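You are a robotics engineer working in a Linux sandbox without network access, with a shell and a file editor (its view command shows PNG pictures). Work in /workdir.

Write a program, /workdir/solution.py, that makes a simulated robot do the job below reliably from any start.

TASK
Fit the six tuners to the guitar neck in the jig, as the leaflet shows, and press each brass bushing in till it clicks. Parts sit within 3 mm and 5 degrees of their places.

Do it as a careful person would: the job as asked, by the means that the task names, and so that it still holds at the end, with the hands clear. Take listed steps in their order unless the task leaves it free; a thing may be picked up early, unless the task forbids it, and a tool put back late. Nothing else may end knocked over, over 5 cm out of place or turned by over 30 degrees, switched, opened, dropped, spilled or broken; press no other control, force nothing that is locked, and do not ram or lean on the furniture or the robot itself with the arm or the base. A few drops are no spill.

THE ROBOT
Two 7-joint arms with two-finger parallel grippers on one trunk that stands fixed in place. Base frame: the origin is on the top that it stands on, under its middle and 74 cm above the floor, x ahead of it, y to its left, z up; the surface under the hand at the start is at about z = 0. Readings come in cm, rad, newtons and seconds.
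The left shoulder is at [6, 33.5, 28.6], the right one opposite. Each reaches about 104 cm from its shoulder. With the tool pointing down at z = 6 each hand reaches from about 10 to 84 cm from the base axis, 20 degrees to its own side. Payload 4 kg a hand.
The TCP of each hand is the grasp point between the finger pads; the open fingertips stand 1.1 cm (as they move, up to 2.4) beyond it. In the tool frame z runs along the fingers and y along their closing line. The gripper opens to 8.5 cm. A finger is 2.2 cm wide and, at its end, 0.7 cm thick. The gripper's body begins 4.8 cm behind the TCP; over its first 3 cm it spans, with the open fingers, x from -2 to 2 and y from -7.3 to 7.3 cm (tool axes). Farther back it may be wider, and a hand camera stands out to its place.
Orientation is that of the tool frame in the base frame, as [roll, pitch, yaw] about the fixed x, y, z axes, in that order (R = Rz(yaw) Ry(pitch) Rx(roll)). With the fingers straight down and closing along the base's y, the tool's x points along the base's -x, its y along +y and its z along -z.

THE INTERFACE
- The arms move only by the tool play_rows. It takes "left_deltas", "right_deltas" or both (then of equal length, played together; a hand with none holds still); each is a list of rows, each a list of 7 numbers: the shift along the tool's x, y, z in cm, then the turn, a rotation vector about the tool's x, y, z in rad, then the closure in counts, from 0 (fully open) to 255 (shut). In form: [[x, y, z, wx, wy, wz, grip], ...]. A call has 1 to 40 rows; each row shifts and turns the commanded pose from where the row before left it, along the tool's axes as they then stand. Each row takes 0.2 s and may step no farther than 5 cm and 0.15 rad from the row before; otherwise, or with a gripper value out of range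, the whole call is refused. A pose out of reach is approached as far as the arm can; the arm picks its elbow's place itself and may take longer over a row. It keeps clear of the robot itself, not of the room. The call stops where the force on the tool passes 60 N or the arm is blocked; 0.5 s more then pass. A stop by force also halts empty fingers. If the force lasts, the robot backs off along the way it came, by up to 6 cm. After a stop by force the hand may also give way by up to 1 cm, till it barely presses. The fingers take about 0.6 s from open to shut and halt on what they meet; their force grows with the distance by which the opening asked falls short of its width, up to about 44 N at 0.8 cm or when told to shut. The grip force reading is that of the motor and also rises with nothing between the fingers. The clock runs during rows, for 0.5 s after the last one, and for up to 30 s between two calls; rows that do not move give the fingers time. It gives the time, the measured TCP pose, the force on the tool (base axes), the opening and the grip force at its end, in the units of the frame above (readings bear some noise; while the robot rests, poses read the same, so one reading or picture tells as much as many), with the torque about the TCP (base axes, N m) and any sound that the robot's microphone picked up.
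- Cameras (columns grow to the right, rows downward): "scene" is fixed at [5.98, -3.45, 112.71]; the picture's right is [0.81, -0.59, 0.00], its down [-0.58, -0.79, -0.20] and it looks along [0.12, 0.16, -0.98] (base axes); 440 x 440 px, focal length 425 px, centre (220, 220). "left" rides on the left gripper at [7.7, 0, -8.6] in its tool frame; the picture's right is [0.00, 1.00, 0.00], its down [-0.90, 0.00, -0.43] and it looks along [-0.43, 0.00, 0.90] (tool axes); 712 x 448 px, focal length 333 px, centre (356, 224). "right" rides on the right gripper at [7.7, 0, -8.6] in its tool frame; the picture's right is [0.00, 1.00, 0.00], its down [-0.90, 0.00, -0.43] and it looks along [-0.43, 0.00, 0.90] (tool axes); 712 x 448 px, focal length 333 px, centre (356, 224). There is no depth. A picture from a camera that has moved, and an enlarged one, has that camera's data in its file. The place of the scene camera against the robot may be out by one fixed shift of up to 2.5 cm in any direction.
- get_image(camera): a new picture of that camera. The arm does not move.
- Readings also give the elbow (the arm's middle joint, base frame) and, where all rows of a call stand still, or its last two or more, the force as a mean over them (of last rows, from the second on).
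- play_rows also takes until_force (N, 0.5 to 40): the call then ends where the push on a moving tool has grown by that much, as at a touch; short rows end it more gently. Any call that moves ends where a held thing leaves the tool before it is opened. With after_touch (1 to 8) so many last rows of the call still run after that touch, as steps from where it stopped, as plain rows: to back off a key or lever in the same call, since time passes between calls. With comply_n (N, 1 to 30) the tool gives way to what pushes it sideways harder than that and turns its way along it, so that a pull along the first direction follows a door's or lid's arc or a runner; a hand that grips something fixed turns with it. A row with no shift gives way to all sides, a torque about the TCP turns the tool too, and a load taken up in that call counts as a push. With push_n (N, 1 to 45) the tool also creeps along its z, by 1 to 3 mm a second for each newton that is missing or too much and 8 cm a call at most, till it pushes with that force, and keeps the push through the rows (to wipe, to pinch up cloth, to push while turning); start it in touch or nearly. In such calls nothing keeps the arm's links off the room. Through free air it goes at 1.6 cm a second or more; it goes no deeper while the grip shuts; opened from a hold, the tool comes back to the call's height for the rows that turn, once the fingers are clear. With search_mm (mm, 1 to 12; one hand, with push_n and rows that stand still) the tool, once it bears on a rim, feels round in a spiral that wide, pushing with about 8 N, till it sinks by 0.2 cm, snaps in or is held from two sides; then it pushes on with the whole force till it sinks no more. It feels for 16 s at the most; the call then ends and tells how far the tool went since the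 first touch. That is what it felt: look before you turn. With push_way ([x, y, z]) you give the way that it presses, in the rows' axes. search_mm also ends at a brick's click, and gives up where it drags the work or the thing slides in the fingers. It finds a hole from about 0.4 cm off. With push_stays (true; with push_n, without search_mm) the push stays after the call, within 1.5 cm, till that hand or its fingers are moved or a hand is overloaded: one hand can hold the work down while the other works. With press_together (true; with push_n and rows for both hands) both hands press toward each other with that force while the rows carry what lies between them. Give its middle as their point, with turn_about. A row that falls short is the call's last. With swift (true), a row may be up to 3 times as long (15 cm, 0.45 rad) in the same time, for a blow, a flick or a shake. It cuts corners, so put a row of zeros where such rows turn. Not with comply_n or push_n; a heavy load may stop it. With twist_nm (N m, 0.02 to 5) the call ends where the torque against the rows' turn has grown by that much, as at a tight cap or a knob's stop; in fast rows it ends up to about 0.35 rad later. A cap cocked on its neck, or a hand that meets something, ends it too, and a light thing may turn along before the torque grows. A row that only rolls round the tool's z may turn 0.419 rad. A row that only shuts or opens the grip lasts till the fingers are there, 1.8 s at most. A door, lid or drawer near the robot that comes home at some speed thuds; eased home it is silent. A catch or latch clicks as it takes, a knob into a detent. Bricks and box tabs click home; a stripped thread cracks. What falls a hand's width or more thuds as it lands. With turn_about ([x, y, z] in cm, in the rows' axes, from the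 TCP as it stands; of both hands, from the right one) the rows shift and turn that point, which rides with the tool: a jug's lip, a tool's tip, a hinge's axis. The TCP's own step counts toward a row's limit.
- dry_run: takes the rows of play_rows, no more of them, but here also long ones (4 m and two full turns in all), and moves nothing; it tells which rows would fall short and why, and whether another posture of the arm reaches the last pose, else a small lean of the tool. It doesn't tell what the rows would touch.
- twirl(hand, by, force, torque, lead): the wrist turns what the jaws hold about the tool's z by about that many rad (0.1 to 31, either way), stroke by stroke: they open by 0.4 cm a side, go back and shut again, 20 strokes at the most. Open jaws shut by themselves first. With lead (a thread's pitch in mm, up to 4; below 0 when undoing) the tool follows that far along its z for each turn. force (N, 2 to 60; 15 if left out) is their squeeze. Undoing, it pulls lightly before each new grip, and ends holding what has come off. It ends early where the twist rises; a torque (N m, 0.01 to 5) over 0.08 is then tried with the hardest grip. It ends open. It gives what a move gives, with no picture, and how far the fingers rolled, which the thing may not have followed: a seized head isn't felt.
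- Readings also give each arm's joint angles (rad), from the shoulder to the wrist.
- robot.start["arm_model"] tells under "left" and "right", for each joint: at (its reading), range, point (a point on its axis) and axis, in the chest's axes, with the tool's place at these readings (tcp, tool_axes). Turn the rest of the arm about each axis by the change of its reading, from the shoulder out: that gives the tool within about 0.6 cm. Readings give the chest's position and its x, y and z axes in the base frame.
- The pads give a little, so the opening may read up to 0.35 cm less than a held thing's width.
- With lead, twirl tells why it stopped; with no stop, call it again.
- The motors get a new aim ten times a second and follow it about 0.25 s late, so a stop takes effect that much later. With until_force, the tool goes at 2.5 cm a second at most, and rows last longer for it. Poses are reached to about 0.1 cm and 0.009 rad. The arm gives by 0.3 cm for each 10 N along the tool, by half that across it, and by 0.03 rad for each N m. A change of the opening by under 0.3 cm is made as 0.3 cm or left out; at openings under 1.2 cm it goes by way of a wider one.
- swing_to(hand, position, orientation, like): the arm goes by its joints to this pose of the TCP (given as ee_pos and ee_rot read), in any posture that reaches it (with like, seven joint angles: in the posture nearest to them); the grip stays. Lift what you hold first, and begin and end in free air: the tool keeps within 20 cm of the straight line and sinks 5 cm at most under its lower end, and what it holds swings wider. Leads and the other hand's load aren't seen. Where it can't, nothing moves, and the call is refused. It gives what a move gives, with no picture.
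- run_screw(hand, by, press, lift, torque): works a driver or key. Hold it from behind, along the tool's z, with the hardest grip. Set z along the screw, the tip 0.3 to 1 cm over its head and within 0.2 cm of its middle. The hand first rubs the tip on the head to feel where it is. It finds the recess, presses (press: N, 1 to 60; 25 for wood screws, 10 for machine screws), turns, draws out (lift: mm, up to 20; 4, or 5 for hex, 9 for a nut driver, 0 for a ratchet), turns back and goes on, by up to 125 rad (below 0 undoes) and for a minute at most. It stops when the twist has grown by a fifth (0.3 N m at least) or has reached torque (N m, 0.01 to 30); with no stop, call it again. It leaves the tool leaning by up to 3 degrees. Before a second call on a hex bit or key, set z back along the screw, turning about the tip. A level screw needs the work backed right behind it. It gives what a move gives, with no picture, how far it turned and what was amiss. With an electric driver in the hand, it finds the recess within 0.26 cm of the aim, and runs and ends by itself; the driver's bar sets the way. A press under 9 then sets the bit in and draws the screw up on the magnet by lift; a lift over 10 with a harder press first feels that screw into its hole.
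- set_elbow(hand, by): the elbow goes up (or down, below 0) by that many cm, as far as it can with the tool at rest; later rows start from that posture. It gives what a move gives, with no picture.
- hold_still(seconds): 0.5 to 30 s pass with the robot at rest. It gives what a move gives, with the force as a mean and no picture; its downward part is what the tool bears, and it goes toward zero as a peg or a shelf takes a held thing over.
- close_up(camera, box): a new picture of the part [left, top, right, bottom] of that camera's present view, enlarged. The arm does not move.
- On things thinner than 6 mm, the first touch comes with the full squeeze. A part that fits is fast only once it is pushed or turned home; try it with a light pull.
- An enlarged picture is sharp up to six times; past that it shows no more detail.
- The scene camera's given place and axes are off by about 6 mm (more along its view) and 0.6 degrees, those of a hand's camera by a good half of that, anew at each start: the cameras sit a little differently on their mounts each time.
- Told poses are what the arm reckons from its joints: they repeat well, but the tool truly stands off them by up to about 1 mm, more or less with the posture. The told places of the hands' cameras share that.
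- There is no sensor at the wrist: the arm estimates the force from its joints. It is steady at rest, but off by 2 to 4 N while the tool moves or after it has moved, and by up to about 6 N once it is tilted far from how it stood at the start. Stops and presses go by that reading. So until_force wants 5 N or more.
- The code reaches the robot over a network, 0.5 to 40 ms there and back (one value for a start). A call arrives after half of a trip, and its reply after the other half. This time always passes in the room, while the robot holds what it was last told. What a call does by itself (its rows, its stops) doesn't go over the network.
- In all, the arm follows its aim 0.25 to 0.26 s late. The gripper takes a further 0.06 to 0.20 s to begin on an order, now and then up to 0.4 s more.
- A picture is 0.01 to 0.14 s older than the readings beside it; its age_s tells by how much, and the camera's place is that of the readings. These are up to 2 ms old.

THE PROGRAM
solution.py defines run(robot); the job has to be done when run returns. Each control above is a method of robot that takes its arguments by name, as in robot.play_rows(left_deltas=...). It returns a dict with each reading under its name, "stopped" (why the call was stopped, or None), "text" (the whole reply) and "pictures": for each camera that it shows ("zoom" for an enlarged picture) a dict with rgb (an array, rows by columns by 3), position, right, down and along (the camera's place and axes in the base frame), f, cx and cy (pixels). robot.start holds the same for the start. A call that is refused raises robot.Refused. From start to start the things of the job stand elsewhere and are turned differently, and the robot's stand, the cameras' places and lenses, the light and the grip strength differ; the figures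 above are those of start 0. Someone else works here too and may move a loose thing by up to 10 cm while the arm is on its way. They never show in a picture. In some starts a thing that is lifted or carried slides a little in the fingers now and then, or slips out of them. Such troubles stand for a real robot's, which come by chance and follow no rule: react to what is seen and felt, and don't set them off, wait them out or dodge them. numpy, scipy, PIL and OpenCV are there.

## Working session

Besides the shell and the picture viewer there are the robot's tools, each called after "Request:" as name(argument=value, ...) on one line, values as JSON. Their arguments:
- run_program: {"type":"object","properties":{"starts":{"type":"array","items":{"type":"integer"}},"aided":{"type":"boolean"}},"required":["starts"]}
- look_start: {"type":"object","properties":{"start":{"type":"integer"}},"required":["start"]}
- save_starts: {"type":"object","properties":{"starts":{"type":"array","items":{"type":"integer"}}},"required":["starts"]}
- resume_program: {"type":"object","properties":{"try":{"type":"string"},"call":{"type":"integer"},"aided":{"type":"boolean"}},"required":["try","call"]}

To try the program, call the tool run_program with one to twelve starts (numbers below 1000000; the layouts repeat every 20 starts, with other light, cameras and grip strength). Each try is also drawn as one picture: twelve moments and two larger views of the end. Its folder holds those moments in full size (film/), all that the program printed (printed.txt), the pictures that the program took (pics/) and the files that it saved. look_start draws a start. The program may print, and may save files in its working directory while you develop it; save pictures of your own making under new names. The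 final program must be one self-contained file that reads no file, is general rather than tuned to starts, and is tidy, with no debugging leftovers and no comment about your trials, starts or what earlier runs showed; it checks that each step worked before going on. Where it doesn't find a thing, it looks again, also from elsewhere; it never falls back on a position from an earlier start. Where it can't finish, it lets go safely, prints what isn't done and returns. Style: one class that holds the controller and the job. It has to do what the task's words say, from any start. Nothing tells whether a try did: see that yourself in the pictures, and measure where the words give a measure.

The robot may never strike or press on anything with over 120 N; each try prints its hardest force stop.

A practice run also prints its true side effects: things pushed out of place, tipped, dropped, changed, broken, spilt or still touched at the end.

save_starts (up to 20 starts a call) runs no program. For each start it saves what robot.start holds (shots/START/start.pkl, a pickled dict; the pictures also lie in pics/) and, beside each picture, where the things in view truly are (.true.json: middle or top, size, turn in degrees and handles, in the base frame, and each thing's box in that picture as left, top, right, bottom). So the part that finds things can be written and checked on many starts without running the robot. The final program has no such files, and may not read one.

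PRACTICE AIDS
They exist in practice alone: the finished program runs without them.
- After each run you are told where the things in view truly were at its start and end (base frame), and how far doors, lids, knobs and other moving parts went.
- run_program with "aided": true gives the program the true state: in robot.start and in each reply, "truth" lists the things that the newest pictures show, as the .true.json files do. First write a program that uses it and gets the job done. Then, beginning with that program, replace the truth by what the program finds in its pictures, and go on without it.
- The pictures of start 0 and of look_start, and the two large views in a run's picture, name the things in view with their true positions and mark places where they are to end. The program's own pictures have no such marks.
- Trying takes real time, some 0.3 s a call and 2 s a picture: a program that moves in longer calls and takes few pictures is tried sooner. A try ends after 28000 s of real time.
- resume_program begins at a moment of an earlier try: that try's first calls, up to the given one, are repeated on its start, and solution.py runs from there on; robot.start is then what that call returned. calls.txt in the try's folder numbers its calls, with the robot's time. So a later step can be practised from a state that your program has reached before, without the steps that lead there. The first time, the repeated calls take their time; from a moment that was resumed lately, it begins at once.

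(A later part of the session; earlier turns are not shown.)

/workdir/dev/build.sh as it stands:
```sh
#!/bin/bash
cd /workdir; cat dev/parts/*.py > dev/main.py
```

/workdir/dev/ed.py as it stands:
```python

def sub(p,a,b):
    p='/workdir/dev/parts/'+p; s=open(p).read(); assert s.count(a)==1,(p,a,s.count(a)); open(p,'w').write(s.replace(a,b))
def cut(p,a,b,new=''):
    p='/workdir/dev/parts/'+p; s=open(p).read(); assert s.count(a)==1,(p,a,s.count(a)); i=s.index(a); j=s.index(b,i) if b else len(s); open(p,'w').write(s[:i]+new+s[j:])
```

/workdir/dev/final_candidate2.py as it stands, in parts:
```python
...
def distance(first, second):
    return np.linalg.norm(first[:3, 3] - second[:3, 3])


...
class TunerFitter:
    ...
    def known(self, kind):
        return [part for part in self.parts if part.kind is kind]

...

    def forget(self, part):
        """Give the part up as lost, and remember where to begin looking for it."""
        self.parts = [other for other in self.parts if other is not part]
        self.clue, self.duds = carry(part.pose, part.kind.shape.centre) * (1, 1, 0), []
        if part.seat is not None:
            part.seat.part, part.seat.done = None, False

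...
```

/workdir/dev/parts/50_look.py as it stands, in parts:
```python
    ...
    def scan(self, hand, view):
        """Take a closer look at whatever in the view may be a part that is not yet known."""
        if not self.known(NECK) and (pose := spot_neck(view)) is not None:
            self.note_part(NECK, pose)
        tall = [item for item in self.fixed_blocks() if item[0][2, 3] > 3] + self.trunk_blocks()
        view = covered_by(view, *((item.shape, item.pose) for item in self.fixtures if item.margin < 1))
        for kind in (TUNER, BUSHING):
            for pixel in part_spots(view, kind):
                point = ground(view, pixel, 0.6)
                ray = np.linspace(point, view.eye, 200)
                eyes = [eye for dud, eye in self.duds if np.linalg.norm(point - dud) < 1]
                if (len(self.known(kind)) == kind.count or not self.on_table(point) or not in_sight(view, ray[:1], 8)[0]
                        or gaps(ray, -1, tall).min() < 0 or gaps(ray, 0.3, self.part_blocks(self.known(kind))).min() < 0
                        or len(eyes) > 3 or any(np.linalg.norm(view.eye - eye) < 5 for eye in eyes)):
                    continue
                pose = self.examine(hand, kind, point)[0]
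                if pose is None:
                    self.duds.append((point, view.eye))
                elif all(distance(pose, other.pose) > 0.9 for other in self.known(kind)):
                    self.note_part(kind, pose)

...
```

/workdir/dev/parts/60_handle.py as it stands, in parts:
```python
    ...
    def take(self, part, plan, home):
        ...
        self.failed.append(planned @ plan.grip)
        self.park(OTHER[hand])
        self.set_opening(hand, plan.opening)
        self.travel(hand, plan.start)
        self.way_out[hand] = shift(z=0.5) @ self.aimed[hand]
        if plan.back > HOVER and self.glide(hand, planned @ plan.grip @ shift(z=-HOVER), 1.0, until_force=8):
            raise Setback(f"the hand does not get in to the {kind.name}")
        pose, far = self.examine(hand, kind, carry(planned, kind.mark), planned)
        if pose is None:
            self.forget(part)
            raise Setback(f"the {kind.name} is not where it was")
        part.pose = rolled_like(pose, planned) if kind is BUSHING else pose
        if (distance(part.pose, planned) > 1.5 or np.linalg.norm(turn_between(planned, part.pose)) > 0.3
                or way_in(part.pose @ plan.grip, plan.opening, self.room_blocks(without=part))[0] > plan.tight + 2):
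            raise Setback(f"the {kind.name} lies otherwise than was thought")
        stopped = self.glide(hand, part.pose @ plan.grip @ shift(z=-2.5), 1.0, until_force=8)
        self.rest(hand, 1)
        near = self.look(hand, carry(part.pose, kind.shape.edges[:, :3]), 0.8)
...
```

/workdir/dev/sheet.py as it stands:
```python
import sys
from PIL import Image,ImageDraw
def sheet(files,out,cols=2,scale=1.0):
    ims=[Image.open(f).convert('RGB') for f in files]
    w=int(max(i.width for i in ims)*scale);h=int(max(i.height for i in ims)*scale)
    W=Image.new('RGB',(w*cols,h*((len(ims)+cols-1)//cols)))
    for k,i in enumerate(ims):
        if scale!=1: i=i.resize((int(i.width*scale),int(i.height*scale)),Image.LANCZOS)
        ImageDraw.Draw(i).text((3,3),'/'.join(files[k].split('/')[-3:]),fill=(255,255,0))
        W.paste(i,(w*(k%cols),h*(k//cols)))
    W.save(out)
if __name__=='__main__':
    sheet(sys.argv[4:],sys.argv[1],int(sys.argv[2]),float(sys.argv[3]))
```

```bash
cd /workdir && cp dev/final_candidate2.py solution.py; d=$(ls -d runs/* | tail -1); echo $d; cut -c1-130 $d/log.txt | grep -v "state\|confirm\|lies \[\|     at" | sed 's/np.float64//g' | head -60
```

```text
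runs/053_start112
  126 examine [35.8  15.29  1.65] y-39.4 t67.0 0.6
Setback: there is no way to take the bushing.
  127 examine [36.03 19.61  5.6 ] y0.0 t180.0 0.53
  128 examine [39.9  26.53  4.5 ] y0.0 t0.1 0.5
  129 examine [35.48 30.69  4.95] y170.4 t67.1 0.49
  130 examine [35.2  20.44  5.37] y-0.4 t9.8 0.69
plan bushing [35.2  20.44  5.37] y-0.4 t9.8 left 0.47 [0.14 0.14 2.82] y-135.0 t6.0 tight 0.0 6.0 t 958
  131 examine [34.96 19.86  5.37] y-0.4 t9.8 0.61
  132 near [35.02 19.99  5.91] y0.1 t1.4 0.53
Setback: the fingers do not get round the bushing.
plan bushing [35.02 19.99  5.91] y0.1 t1.4 left 0.25 [0.   0.   2.83] y-180.0 t0.0 tight 0.0 6.0 t 983
  133 examine [35.08 20.25  6.28] y0.1 t2.5 0.71
  134 near [35.23 20.27  6.55] y0.1 t3.1 0.7
Setback: the fingers do not get round the bushing.
  neck [(3.0), (7.6), (7.5), (7.6)] [37.41 24.2   6.08] y89.8 t3.4 0.76
Setback: the neck has left its posts.
  neck [(5.8), (7.2), (7.3), (7.4)] [37.48 24.23  5.89] y89.8 t3.3 0.79
plan neck [37.48 24.23  5.89] y89.8 t3.3 right 0.3 [-27.    -0.     2.92] y180.0 t0.0 t 999
  135 neck [37.38 24.26  5.8 ] y89.8 t2.8 0.78
  136 neck [37.4  24.29  5.81] y89.8 t2.8 0.9
  grip 4.76 [-0.6, 0.6, 1.8] [-0.05, 0.02, 0.07]
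  lifted 4.76 [-1.3, 1.1, -5.1] [-0.16, -0.17, -0.14] [37.39 24.3  10.79] y89.8 t2.8
  137 jig [37.27 26.04  0.04] y90.1 t0.3 | [37.23 26.    0.12] y90.1 t0.2 0.89
  144 wide [37.15 26.07  6.68] y90.2 t1.1 0.61
   head [ 0.03  0.09 -0.26] heel [-57.57  -0.01  -0.11]
   down 0 [-0.06  0.   -0.19] y-0.0 t0.2
  145 wide [37.25 26.05  3.  ] y90.1 t0.9 0.73
   final head [ 0.01  0.   -0.14] heel [-57.58  -0.04   0.44]
plan bushing [35.23 20.27  6.55] y0.1 t3.1 left 0.29 [0.   0.   2.83] y-105.0 t0.0 tight 0.0 6.0 t 1045
  146 examine [34.56 18.27  5.14] y-59.4 t71.5 0.38
Setback: the bushing is not where it was.
  147 examine [34.56 13.49  6.9 ] y0.0 t180.0 0.47
  148 examine [35.07  9.86  6.55] y88.5 t90.0 0.56
plan bushing [35.07  9.86  6.55] y88.5 t90.0 left 4.51 [-0.    1.83  2.2 ] y90.0 t54.0 tight 0.0 6.0 t 1077
  149 examine [25.39 11.67  0.29] y-91.9 t32.6 0.34
Setback: the bushing is not where it was.
  150 examine [35.99 23.98  5.6 ] y0.0 t180.0 0.51
  151 examine [38.68 21.76  5.25] y-116.9 t90.0 0.55
  152 examine [37.8  15.43  6.9 ] y-0.0 t179.9 0.48
  153 examine [35.97 23.96  5.6 ] y0.0 t180.0 0.51
  154 examine [38.72 21.79  5.25] y-117.7 t90.0 0.57
plan bushing [38.72 21.79  5.25] y-117.7 t90.0 left 4.23 [-0.    2.06  1.44] y-90.0 t84.0 tight 0.0 6.0 t 1157
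  155 examine [39.56 21.92  3.94] y0.0 t0.3 0.68
Setback: the bushing lies otherwise than was thought.
plan drag bushing [39.56 21.92  3.94] y-117.7 t0.3 left [ 6.1 -3.5] [39.56 22.92  7.42] y0.1 t180.0 t 1192
  touch [0.02 0.06 0.14] y0.2 t0.3 [-0.1, -1.7, 4.5]
  slid [ 0.03 -0.07  0.28] y0.1 t0.1 [-2.8, 1.6, -1.4]
  neck [(4.7), (7.7), (8.6), (8.6)] [37.36 25.95  3.1 ] y90.0 t0.2 0.81
  156 examine [27.99 25.47  0.75] y135.2 t90.0 0.52
  157 examine [33.85 17.5   5.7 ] y1.3 t162.9 0.48
  158 examine [35.91 24.11  5.6 ] y0.0 t180.0 0.51
  159 examine [38.31 22.75  4.95] y-40.5 t67.0 0.52
  160 examine [37.81 15.44  6.9 ] y-0.0 t180.0 0.5
  161 examine [35.97 24.    5.6 ] y0.0 t180.0 0.51
  162 examine [38.3  22.76  4.95] y-39.4 t67.0 0.56
plan bushing [38.3  22.76  4.95] y-39.4 t67.0 left 4.29 [0.   1.47 2.69] y-90.0 t24.0 tight 0.02 6.0 t 1299
  163 examine [39.49 21.77  3.96] y-0.9 t15.6 0.61
Setback: the bushing lies otherwise than was thought.
plan drag bushing [39.49 21.77  3.96] y-41.0 t15.6 left [ 5.3 -5.3] [39.58 22.93  7.53] y0.1 t180.0 t 1320
  touch [0.04 0.   0.22] y-0.3 t0.2 [-1.2, 0.3, 3.8]
```

```bash
cd /workdir && cat > /tmp/e4.py <<'E'
from ed import *
sub('40_motion.py','''    def forget(self, part):''','''    def accounted_for(self, kind, pose, besides=None):
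        """Whether what is seen at the pose is a part that is known already."""
        return any(distance(pose, part.pose) < 0.9 for part in self.known(kind) if part is not besides)

    def forget(self, part):''')
sub('50_look.py','elif all(distance(pose, other.pose) > 0.9 for other in self.known(kind)):','elif not self.accounted_for(kind, pose):')
sub('60_handle.py','''        if pose is None:
            self.forget(part)''','''        if pose is None or self.accounted_for(kind, pose, besides=part):
            self.forget(part)''')
E
dev/pd /tmp/e4.py && sh dev/build.sh && python3 dev/final.py && cp solution.py dev/final_candidate3.py && python3 -m pyflakes solution.py 2>&1 | head; diff dev/final_candidate2.py solution.py | grep -c '^[<>]'; python3 -c "import solution" && rm -rf __pycache__
```

```text
1931 lines; longest 120
python3.13: No module named pyflakes
61
```

Request:
run_program(starts=[120,121,122,123,124,125,126,127,128,129])

```text
start 120: the program ran to its end; ended at 901 s after 507 calls; force stops 0; side effects: none; picture: runs/054_start120/film.png
truly, at the start (base frame, cm): fretted guitar neck middle [44.2, -10.2, 1.4], turned -92.0 degrees; tuner middle [47.7, 37.3, 1.9], turned -159.0 degrees; tuner middle [26.2, 37.3, 1.9], turned 131.0 degrees; tuner middle [38.1, 39.3, 1.9], turned 45.0 degrees; tuner middle [58.3, 26.9, 1.9], turned -90.0 degrees; tuner middle [38.9, 31.6, 1.9], turned 60.0 degrees; tuner middle [42.8, 51.0, 1.9], turned 9.0 degrees; brass bushing middle [53.4, 22.9, 0.6], turned 84.0 degrees; brass bushing middle [22.3, -19.9, 0.6], turned 104.0 degrees; brass bushing middle [18.8, -13.4, 0.6], turned -64.0 degrees; brass bushing middle [26.1, -20.3, 0.6], turned 69.0 degrees; brass bushing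 middle [26.0, -12.1, 0.7], turned 88.0 degrees; brass bushing middle [14.2, 1.5, 0.6], turned -88.0 degrees; leaflet middle [66.2, -0.3, 13.3], turned -91.0 degrees; nut blanks carton middle [65.2, 42.0, 4.2], turned -93.0 degrees; fret wire carton middle [65.2, 60.0, 4.2], turned -88.0 degrees
truly, at the end (base frame, cm): fretted guitar neck middle [32.2, -3.6, 4.5], turned -90.0 degrees; tuner middle [36.0, 17.0, 3.9], turned 90.0 degrees; tuner middle [28.7, 21.0, 3.9], turned -90.0 degrees; tuner middle [28.9, 25.0, 3.9], turned -90.0 degrees; tuner middle [35.8, 21.0, 3.9], turned 91.0 degrees; tuner middle [28.5, 16.9, 3.9], turned -90.0 degrees; tuner middle [35.7, 25.0, 3.9], turned 90.0 degrees; brass bushing middle [30.2, 21.0, 4.4], turned 97.0 degrees; brass bushing middle [34.3, 20.9, 4.4], turned -113.0 degrees; brass bushing middle [30.4, 25.0, 4.4], turned -67.0 degrees; brass bushing middle [34.5, 16.9, 4.4], turned 70.0 degrees; brass bushing middle [34.1, 24.9, 4.4], turned 5.0 degrees
Setback: the tuner slipped out of the fingers.
Setback: the bushing slipped out of the fingers.
The job is done.

start 121: the program ran to its end; ended at 857 s after 453 calls; force stops 0; side effects: none; picture: runs/054_start121/film.png
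truly, at the start (base frame, cm): fretted guitar neck middle [55.4, -12.7, 1.4], turned -45.0 degrees; tuner middle [10.9, 18.9, 1.9], turned -26.0 degrees; tuner middle [18.0, -17.1, 1.9], turned 71.0 degrees; tuner middle [23.3, 6.5, 1.9], turned 145.0 degrees; tuner middle [16.8, 10.7, 1.9], turned 9.0 degrees; tuner middle [26.4, 15.4, 1.9], turned -164.0 degrees; tuner middle [25.1, 24.2, 1.9], turned -162.0 degrees; brass bushing middle [42.8, 9.2, 0.6], turned -118.0 degrees; brass bushing middle [47.4, -14.3, 0.6], turned 108.0 degrees; brass bushing middle [24.4, -18.0, 0.6], turned 64.0 degrees; brass bushing middle [32.5, -30.4, 0.6], turned -78.0 degrees; brass bushing middle [36.6, -39.0, 0.6], turned 171.0 degrees; brass bushing middle [50.0, -39.0, 0.6], turned 38.0 degrees; leaflet middle [65.5, 6.0, 13.3], turned -45.0 degrees
truly, at the end (base frame, cm): fretted guitar neck middle [46.5, -22.3, 4.5], turned -45.0 degrees; tuner middle [28.7, 0.4, 3.9], turned 135.0 degrees; tuner middle [29.3, -10.4, 3.9], turned -45.0 degrees; tuner middle [26.6, -7.4, 3.9], turned -45.0 degrees; tuner middle [34.7, -5.0, 3.9], turned 135.0 degrees; tuner middle [23.9, -4.4, 3.9], turned -46.0 degrees; tuner middle [31.7, -2.3, 3.9], turned 136.0 degrees; brass bushing middle [25.1, -3.3, 4.4], turned -124.0 degrees; brass bushing middle [27.7, -6.3, 4.4], turned 60.0 degrees; brass bushing middle [30.4, -9.3, 4.4], turned 66.0 degrees; brass bushing middle [33.6, -6.1, 4.4], turned -72.0 degrees; brass bushing middle [30.6, -3.4, 4.4], turned -123.0 degrees; brass bushing middle [27.7, -0.7, 4.4], turned 147.0 degrees; fret wire carton middle [24.9, 46.1, 4.2], turned -43.0 degrees
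the left hand cannot get there
The job is done.

start 122: the program ran to its end; ended at 716 s after 438 calls; force stops 0; side effects: none; picture: runs/054_start122/film.png
truly, at the start (base frame, cm): fretted guitar neck middle [64.0, -20.3, 1.4], turned -42.0 degrees; tuner middle [30.2, 16.6, 1.9], turned -4.0 degrees; tuner middle [16.4, 13.4, 1.9], turned -151.0 degrees; tuner middle [22.0, -8.3, 1.9], turned -19.0 degrees; tuner middle [16.6, 1.8, 1.9], turned 32.0 degrees; tuner middle [17.5, -13.0, 1.9], turned -49.0 degrees; tuner middle [26.1, 22.9, 1.9], turned 9.0 degrees; brass bushing middle [35.0, -34.7, 0.6], turned -133.0 degrees; brass bushing middle [58.5, -23.2, 0.6], turned -24.0 degrees; brass bushing middle [33.4, -29.0, 0.6], turned -180.0 degrees; leaflet middle [65.3, 5.2, 13.3], turned -49.0 degrees
truly, at the end (base frame, cm): fretted guitar neck middle [46.5, -22.2, 4.5], turned -45.0 degrees; tuner middle [34.6, -5.0, 3.9], turned 135.0 degrees; tuner middle [31.7, -2.3, 3.9], turned 135.0 degrees; tuner middle [29.3, -10.3, 3.9], turned -46.0 degrees; tuner middle [23.9, -4.4, 3.9], turned -46.0 degrees; tuner middle [26.6, -7.4, 3.9], turned -45.0 degrees; tuner middle [28.8, 0.4, 3.9], turned 135.0 degrees; brass bushing middle [30.6, -3.4, 4.4], turned -97.0 degrees; brass bushing middle [33.6, -6.1, 4.4], turned -25.0 degrees; brass bushing middle [27.7, -0.7, 4.4], turned 158.0 degrees; brass bushing middle [30.4, -9.2, 4.4], turned -125.0 degrees; brass bushing middle [27.7, -6.3, 4.4], turned 91.0 degrees; brass bushing middle [25.0, -3.3, 4.4], turned 155.0 degrees; fret wire carton middle [24.9, 46.1, 4.2], turned -43.0 degrees
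The job is done.

start 123: the program ran to its end; ended at 918 s after 478 calls; force stops 0; side effects: none; picture: runs/054_start123/film.png
truly, at the start (base frame, cm): fretted guitar neck middle [52.7, -10.2, 1.4], turned -45.0 degrees; tuner middle [21.2, 18.6, 1.9], turned 8.0 degrees; tuner middle [20.5, -24.1, 1.9], turned -105.0 degrees; tuner middle [15.9, 23.5, 1.9], turned 147.0 degrees; tuner middle [-1.7, 15.0, 1.9], turned 69.0 degrees; tuner middle [18.2, 10.4, 1.9], turned 97.0 degrees; tuner middle [6.2, -10.3, 1.9], turned 47.0 degrees; brass bushing middle [60.8, -8.3, 0.6], turned -169.0 degrees; brass bushing middle [11.3, -0.6, 0.6], turned -109.0 degrees; brass bushing middle [44.8, -41.4, 0.6], turned 85.0 degrees; brass bushing middle [28.5, -34.7, 0.6], turned -52.0 degrees; leaflet middle [62.0, 9.2, 13.3], turned -43.0 degrees; nut blanks carton middle [34.1, 36.9, 4.2], turned -48.0 degrees
truly, at the end (base frame, cm): fretted guitar neck middle [43.0, -18.7, 4.5], turned -45.0 degrees; tuner middle [20.4, -0.9, 3.9], turned -45.0 degrees; tuner middle [31.2, -1.4, 3.9], turned 135.0 degrees; tuner middle [28.1, 1.2, 3.9], turned 136.0 degrees; tuner middle [25.2, 3.9, 3.9], turned 135.0 degrees; tuner middle [25.8, -6.8, 3.9], turned -45.0 degrees; tuner middle [23.1, -3.9, 3.9], turned -45.0 degrees; brass bushing middle [26.9, -5.7, 4.4], turned 20.0 degrees; brass bushing middle [30.1, -2.6, 4.4], turned -159.0 degrees; brass bushing middle [24.2, -2.8, 4.4], turned -104.0 degrees; brass bushing middle [24.1, 2.8, 4.4], turned 82.0 degrees; brass bushing middle [21.5, 0.2, 4.4], turned -68.0 degrees; brass bushing middle [27.1, 0.1, 4.4], turned -39.0 degrees; fret wire carton middle [21.4, 49.6, 4.2], turned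 -43.0 degrees
the right hand cannot get there
the left hand cannot get there
The job is done.

start 124: the program ran to its end; ended at 1031 s after 558 calls; force stops 0; side effects: none; picture: runs/054_start124/film.png
truly, at the start (base frame, cm): fretted guitar neck middle [45.2, -3.1, 1.4], turned -90.0 degrees; tuner middle [35.5, 55.4, 1.9], turned 123.0 degrees; tuner middle [40.7, 45.9, 1.9], turned -75.0 degrees; tuner middle [13.7, 2.8, 1.9], turned 6.0 degrees; tuner middle [52.4, 17.2, 1.9], turned 160.0 degrees; tuner middle [44.9, 37.7, 1.9], turned 19.0 degrees; tuner middle [58.3, 27.5, 1.9], turned -67.0 degrees; brass bushing middle [23.9, 23.0, 0.6], turned -54.0 degrees; brass bushing middle [26.6, 12.8, 0.6], turned 91.0 degrees; brass bushing middle [25.0, -6.8, 0.6], turned -150.0 degrees; brass bushing middle [30.1, 35.4, 0.6], turned -30.0 degrees; brass bushing middle [14.8, 9.1, 0.6], turned -81.0 degrees; brass bushing middle [21.2, 8.2, 1.4], turned -87.0 degrees; strap pins carton middle [65.2, -43.0, 21.0], turned -98.0 degrees; dots carton middle [65.2, -36.0, 4.2], turned -90.0 degrees; leaflet middle [65.6, 3.0, 13.3], turned -90.0 degrees
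truly, at the end (base frame, cm): fretted guitar neck middle [32.2, -3.5, 4.5], turned -90.0 degrees; tuner middle [35.7, 25.1, 3.9], turned 90.0 degrees; tuner middle [35.8, 21.0, 3.9], turned 89.0 degrees; tuner middle [28.4, 17.0, 3.9], turned -88.0 degrees; tuner middle [28.6, 21.0, 3.9], turned -90.0 degrees; tuner middle [28.8, 25.0, 3.9], turned -90.0 degrees; tuner middle [36.1, 17.1, 3.9], turned 90.0 degrees; brass bushing middle [30.0, 17.1, 4.4], turned -68.0 degrees; brass bushing middle [34.3, 21.1, 4.4], turned -79.0 degrees; brass bushing middle [34.1, 25.1, 4.4], turned 113.0 degrees; brass bushing middle [30.2, 21.1, 4.4], turned -68.0 degrees; brass bushing middle [34.5, 17.1, 4.4], turned -115.0 degrees; brass bushing middle [30.4, 25.1, 4.4], turned -150.0 degrees
The job is done.

start 125: the program ran to its end; ended at 948 s after 520 calls; force stops 0; side effects: none; picture: runs/054_start125/film.png
truly, at the start (base frame, cm): fretted guitar neck middle [56.5, -16.2, 1.4], turned -44.0 degrees; tuner middle [27.2, 21.7, 1.9], turned -33.0 degrees; tuner middle [13.7, 8.7, 1.9], turned 158.0 degrees; tuner middle [45.8, 21.1, 1.9], turned -109.0 degrees; tuner middle [11.3, -16.1, 1.9], turned 8.0 degrees; tuner middle [28.7, 12.8, 1.9], turned 173.0 degrees; tuner middle [21.8, 15.6, 1.9], turned -10.0 degrees; brass bushing middle [44.3, -35.3, 1.4], turned -140.0 degrees; nut blanks carton middle [37.6, 33.4, 4.2], turned -48.0 degrees; leaflet middle [65.9, 0.3, 13.3], turned -48.0 degrees; fret wire carton middle [24.9, 46.1, 4.2], turned -43.0 degrees
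truly, at the end (base frame, cm): fretted guitar neck middle [46.5, -22.3, 4.5], turned -45.0 degrees; tuner middle [31.7, -2.3, 3.9], turned 135.0 degrees; tuner middle [23.9, -4.4, 3.9], turned -46.0 degrees; tuner middle [28.7, 0.4, 3.9], turned 135.0 degrees; tuner middle [29.3, -10.3, 3.9], turned -46.0 degrees; tuner middle [26.6, -7.4, 3.9], turned -45.0 degrees; tuner middle [34.7, -5.0, 3.9], turned 135.0 degrees; brass bushing middle [27.6, -0.7, 4.4], turned -69.0 degrees; brass bushing middle [33.6, -6.1, 4.4], turned 57.0 degrees; brass bushing middle [30.4, -9.3, 4.4], turned 5.0 degrees; brass bushing middle [25.0, -3.4, 4.4], turned 143.0 degrees; brass bushing middle [30.6, -3.4, 4.4], turned -144.0 degrees; brass bushing middle [27.7, -6.3, 4.4], turned 142.0 degrees; fret wire carton middle [24.9, 46.1, 4.2], turned -43.0 degrees
Setback: the tuner slipped out of the fingers.
Setback: the bushing sits badly in the fingers.
Setback: the bushing lies otherwise than was thought.
The job is done.

start 126: the program ran to its end; ended at 878 s after 479 calls; force stops 0; side effects: none; picture: runs/054_start126/film.png
truly, at the start (base frame, cm): fretted guitar neck middle [58.3, -12.3, 1.4], turned -47.0 degrees; tuner middle [14.9, 21.1, 1.9], turned -141.0 degrees; tuner middle [3.5, -9.1, 1.9], turned 154.0 degrees; tuner middle [13.6, -15.7, 1.9], turned -82.0 degrees; tuner middle [23.0, 11.5, 1.9], turned -105.0 degrees; tuner middle [27.8, 20.0, 1.9], turned -48.0 degrees; tuner middle [11.0, -8.1, 1.9], turned -121.0 degrees; brass bushing middle [48.6, -13.4, 0.6], turned -125.0 degrees; brass bushing middle [43.5, -35.4, 1.4], turned 23.0 degrees; brass bushing middle [31.6, -29.9, 0.6], turned -124.0 degrees; leaflet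 middle [62.2, 8.7, 13.3], turned -48.0 degrees
truly, at the end (base frame, cm): fretted guitar neck middle [46.6, -22.2, 4.5], turned -45.0 degrees; tuner middle [31.7, -2.2, 3.9], turned 136.0 degrees; tuner middle [28.7, 0.4, 3.9], turned 135.0 degrees; tuner middle [29.3, -10.3, 3.9], turned -45.0 degrees; tuner middle [24.0, -4.4, 3.9], turned -45.0 degrees; tuner middle [34.7, -5.0, 3.9], turned 135.0 degrees; tuner middle [26.6, -7.3, 3.9], turned -46.0 degrees; brass bushing middle [33.6, -6.1, 4.4], turned -112.0 degrees; brass bushing middle [27.7, -6.3, 4.4], turned 83.0 degrees; brass bushing middle [30.4, -9.2, 4.4], turned -1.0 degrees; brass bushing middle [27.6, -0.7, 4.4], turned 36.0 degrees; brass bushing middle [30.6, -3.4, 4.4], turned -131.0 degrees; brass bushing middle [25.0, -3.3, 4.4], turned -63.0 degrees; fret wire carton middle [24.9, 46.1, 4.2], turned -43.0 degrees
Setback: the tuner slipped out of the fingers.
Setback: no clear way for the left arm.
The job is done.

start 127: the program ran to its end; ended at 806 s after 438 calls; force stops 0; side effects: none; picture: runs/054_start127/film.png
truly, at the start (base frame, cm): fretted guitar neck middle [50.9, -4.1, 1.4], turned -46.0 degrees; tuner middle [22.5, -30.2, 1.9], turned -118.0 degrees; tuner middle [18.6, 19.6, 1.9], turned -104.0 degrees; tuner middle [17.5, 13.1, 1.9], turned 34.0 degrees; tuner middle [6.0, 6.9, 1.9], turned -48.0 degrees; tuner middle [14.6, 7.8, 1.9], turned 32.0 degrees; tuner middle [13.6, -4.8, 1.9], turned -127.0 degrees; brass bushing middle [15.9, -25.5, 0.6], turned -129.0 degrees; brass bushing middle [36.0, -38.2, 0.6], turned -111.0 degrees; brass bushing middle [36.7, -43.2, 0.6], turned -86.0 degrees; brass bushing middle [26.2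, -26.9, 0.6], turned -176.0 degrees; brass bushing middle [45.9, -10.3, 0.6], turned 26.0 degrees; leaflet middle [66.9, 3.2, 13.3], turned -45.0 degrees; nut blanks carton middle [37.6, 33.4, 4.2], turned -48.0 degrees
truly, at the end (base frame, cm): fretted guitar neck middle [46.6, -22.2, 4.5], turned -45.0 degrees; tuner middle [34.7, -4.9, 3.9], turned 136.0 degrees; tuner middle [31.7, -2.2, 3.9], turned 136.0 degrees; tuner middle [23.9, -4.4, 3.9], turned -45.0 degrees; tuner middle [28.8, 0.4, 3.9], turned 135.0 degrees; tuner middle [26.6, -7.4, 3.9], turned -45.0 degrees; tuner middle [29.3, -10.3, 3.9], turned -45.0 degrees; brass bushing middle [33.6, -6.0, 4.4], turned -135.0 degrees; brass bushing middle [27.7, -6.2, 4.4], turned -68.0 degrees; brass bushing middle [30.6, -3.3, 4.4], turned -85.0 degrees; brass bushing middle [27.7, -0.7, 4.4], turned -53.0 degrees; brass bushing middle [25.1, -3.3, 4.4], turned 166.0 degrees; brass bushing middle [30.4, -9.2, 4.4], turned -21.0 degrees; copper wire spool middle [-12.6, 79.3, 22.0], turned -45.0 degrees; fret wire carton middle [24.9, 46.1, 4.2], turned -43.0 degrees
Setback: the bushing has moved.
The job is done.

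start 128: the program ran to its end; ended at 693 s after 408 calls; force stops 0; side effects: none; picture: runs/054_start128/film.png
truly, at the start (base frame, cm): fretted guitar neck middle [54.0, -10.1, 1.4], turned -45.0 degrees; tuner middle [7.2, -12.0, 1.9], turned 142.0 degrees; tuner middle [16.7, 6.2, 1.9], turned -70.0 degrees; tuner middle [42.6, 15.8, 1.9], turned 92.0 degrees; tuner middle [24.7, 23.0, 1.9], turned -91.0 degrees; tuner middle [23.7, 12.4, 1.9], turned -115.0 degrees; tuner middle [32.8, 0.3, 1.9], turned -147.0 degrees; brass bushing middle [30.2, -31.5, 0.6], turned 101.0 degrees; brass bushing middle [27.3, -28.7, 0.6], turned 177.0 degrees; brass bushing middle [13.7, -5.3, 0.6], turned -178.0 degrees; brass bushing middle [23.2, -24.3, 0.6], turned 9.0 degrees; brass bushing middle [33.2, -45.4, 0.6], turned -101.0 degrees; brass bushing middle [24.3, -34.8, 0.6], turned -19.0 degrees; leaflet middle [68.3, 1.7, 13.3], turned -46.0 degrees; nut blanks carton middle [37.6, 33.4, 4.2], turned -48.0 degrees
truly, at the end (base frame, cm): fretted guitar neck middle [46.5, -22.3, 4.5], turned -45.0 degrees; tuner middle [31.7, -2.3, 3.9], turned 135.0 degrees; tuner middle [26.6, -7.3, 3.9], turned -46.0 degrees; tuner middle [34.7, -5.0, 3.9], turned 136.0 degrees; tuner middle [28.8, 0.4, 3.9], turned 135.0 degrees; tuner middle [24.0, -4.4, 3.9], turned -45.0 degrees; tuner middle [29.3, -10.4, 3.9], turned -45.0 degrees; brass bushing middle [33.6, -6.1, 4.4], turned 118.0 degrees; brass bushing middle [25.0, -3.3, 4.4], turned -161.0 degrees; brass bushing middle [27.7, -6.3, 4.4], turned 150.0 degrees; brass bushing middle [30.4, -9.3, 4.4], turned 24.0 degrees; brass bushing middle [27.6, -0.7, 4.4], turned -63.0 degrees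; brass bushing middle [30.6, -3.4, 4.4], turned 1.0 degrees; fret wire carton middle [24.9, 46.1, 4.2], turned -43.0 degrees
The job is done.

start 129: the program ran to its end; ended at 713 s after 430 calls; force stops 0; side effects: none; picture: runs/054_start129/film.png
truly, at the start (base frame, cm): fretted guitar neck middle [52.3, -0.2, 1.4], turned -88.0 degrees; tuner middle [40.1, 47.1, 1.9], turned 24.0 degrees; tuner middle [10.1, 19.9, 1.9], turned 140.0 degrees; tuner middle [16.3, 17.0, 1.9], turned -152.0 degrees; tuner middle [24.2, 30.4, 1.9], turned -158.0 degrees; tuner middle [50.6, 51.5, 1.9], turned 125.0 degrees; tuner middle [53.6, 35.9, 1.9], turned 95.0 degrees; brass bushing middle [43.7, 31.2, 0.6], turned -64.0 degrees; brass bushing middle [21.9, -9.5, 0.6], turned -25.0 degrees; brass bushing middle [23.8, 5.2, 0.6], turned 165.0 degrees; brass bushing middle [25.4, 23.5, 0.6], turned 104.0 degrees; brass bushing middle [43.3, 8.2, 0.6], turned -27.0 degrees; brass bushing middle [24.1, -16.3, 0.6], turned -134.0 degrees; leaflet middle [70.3, 9.3, 13.3], turned -92.0 degrees; nut blanks carton middle [70.2, 47.0, 4.2], turned -93.0 degrees
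truly, at the end (base frame, cm): fretted guitar neck middle [37.2, 1.4, 4.5], turned -90.0 degrees; tuner middle [33.8, 29.9, 3.9], turned -90.0 degrees; tuner middle [40.6, 30.0, 3.9], turned 91.0 degrees; tuner middle [41.0, 22.0, 3.9], turned 91.0 degrees; tuner middle [33.4, 22.0, 3.9], turned -91.0 degrees; tuner middle [40.8, 25.9, 3.9], turned 90.0 degrees; tuner middle [33.6, 26.0, 3.9], turned -91.0 degrees; brass bushing middle [34.9, 22.0, 4.4], turned -102.0 degrees; brass bushing middle [39.2, 26.0, 4.4], turned -19.0 degrees; brass bushing middle [39.4, 22.0, 4.4], turned 158.0 degrees; brass bushing middle [35.1, 26.0, 4.4], turned 104.0 degrees; brass bushing middle [35.3, 30.0, 4.4], turned -43.0 degrees; brass bushing middle [39.0, 30.0, 4.4], turned -23.0 degrees
The job is done.
```

```bash
cd /workdir && cmp solution.py dev/final_candidate3.py && echo same && ls runs/054_start120/ && ls runs/054_start120/pics/*.png | tail -12 && tail -30 runs/054_start120/printed.txt
```

```text
same
calls.txt
film
film.png
pics
printed.txt
solution.py
runs/054_start120/pics/485_zoom.png
runs/054_start120/pics/488_zoom.png
runs/054_start120/pics/494_zoom.png
runs/054_start120/pics/505_zoom.png
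runs/054_start120/pics/509_zoom.png
runs/054_start120/pics/522_left.png
runs/054_start120/pics/523_zoom.png
runs/054_start120/pics/528_zoom.png
runs/054_start120/pics/531_zoom.png
runs/054_start120/pics/538_zoom.png
runs/054_start120/pics/541_zoom.png
runs/054_start120/pics/547_zoom.png
Setback: the tuner slipped out of the fingers.
Setback: the bushing slipped out of the fingers.
The job is done.
```

```bash
cd /workdir && ls runs/054_start120/film && python3 dev/sheet.py /tmp/x.jpg 4 0.5 $(ls runs/054_start120/pics/*.png | tail -12)
```

```text
00_0s.png
01_38s.png
02_63s.png
03_102s.png
04_143s.png
05_195s.png
06_254s.png
07_321s.png
08_433s.png
09_602s.png
10_746s.png
11_901s.png
```

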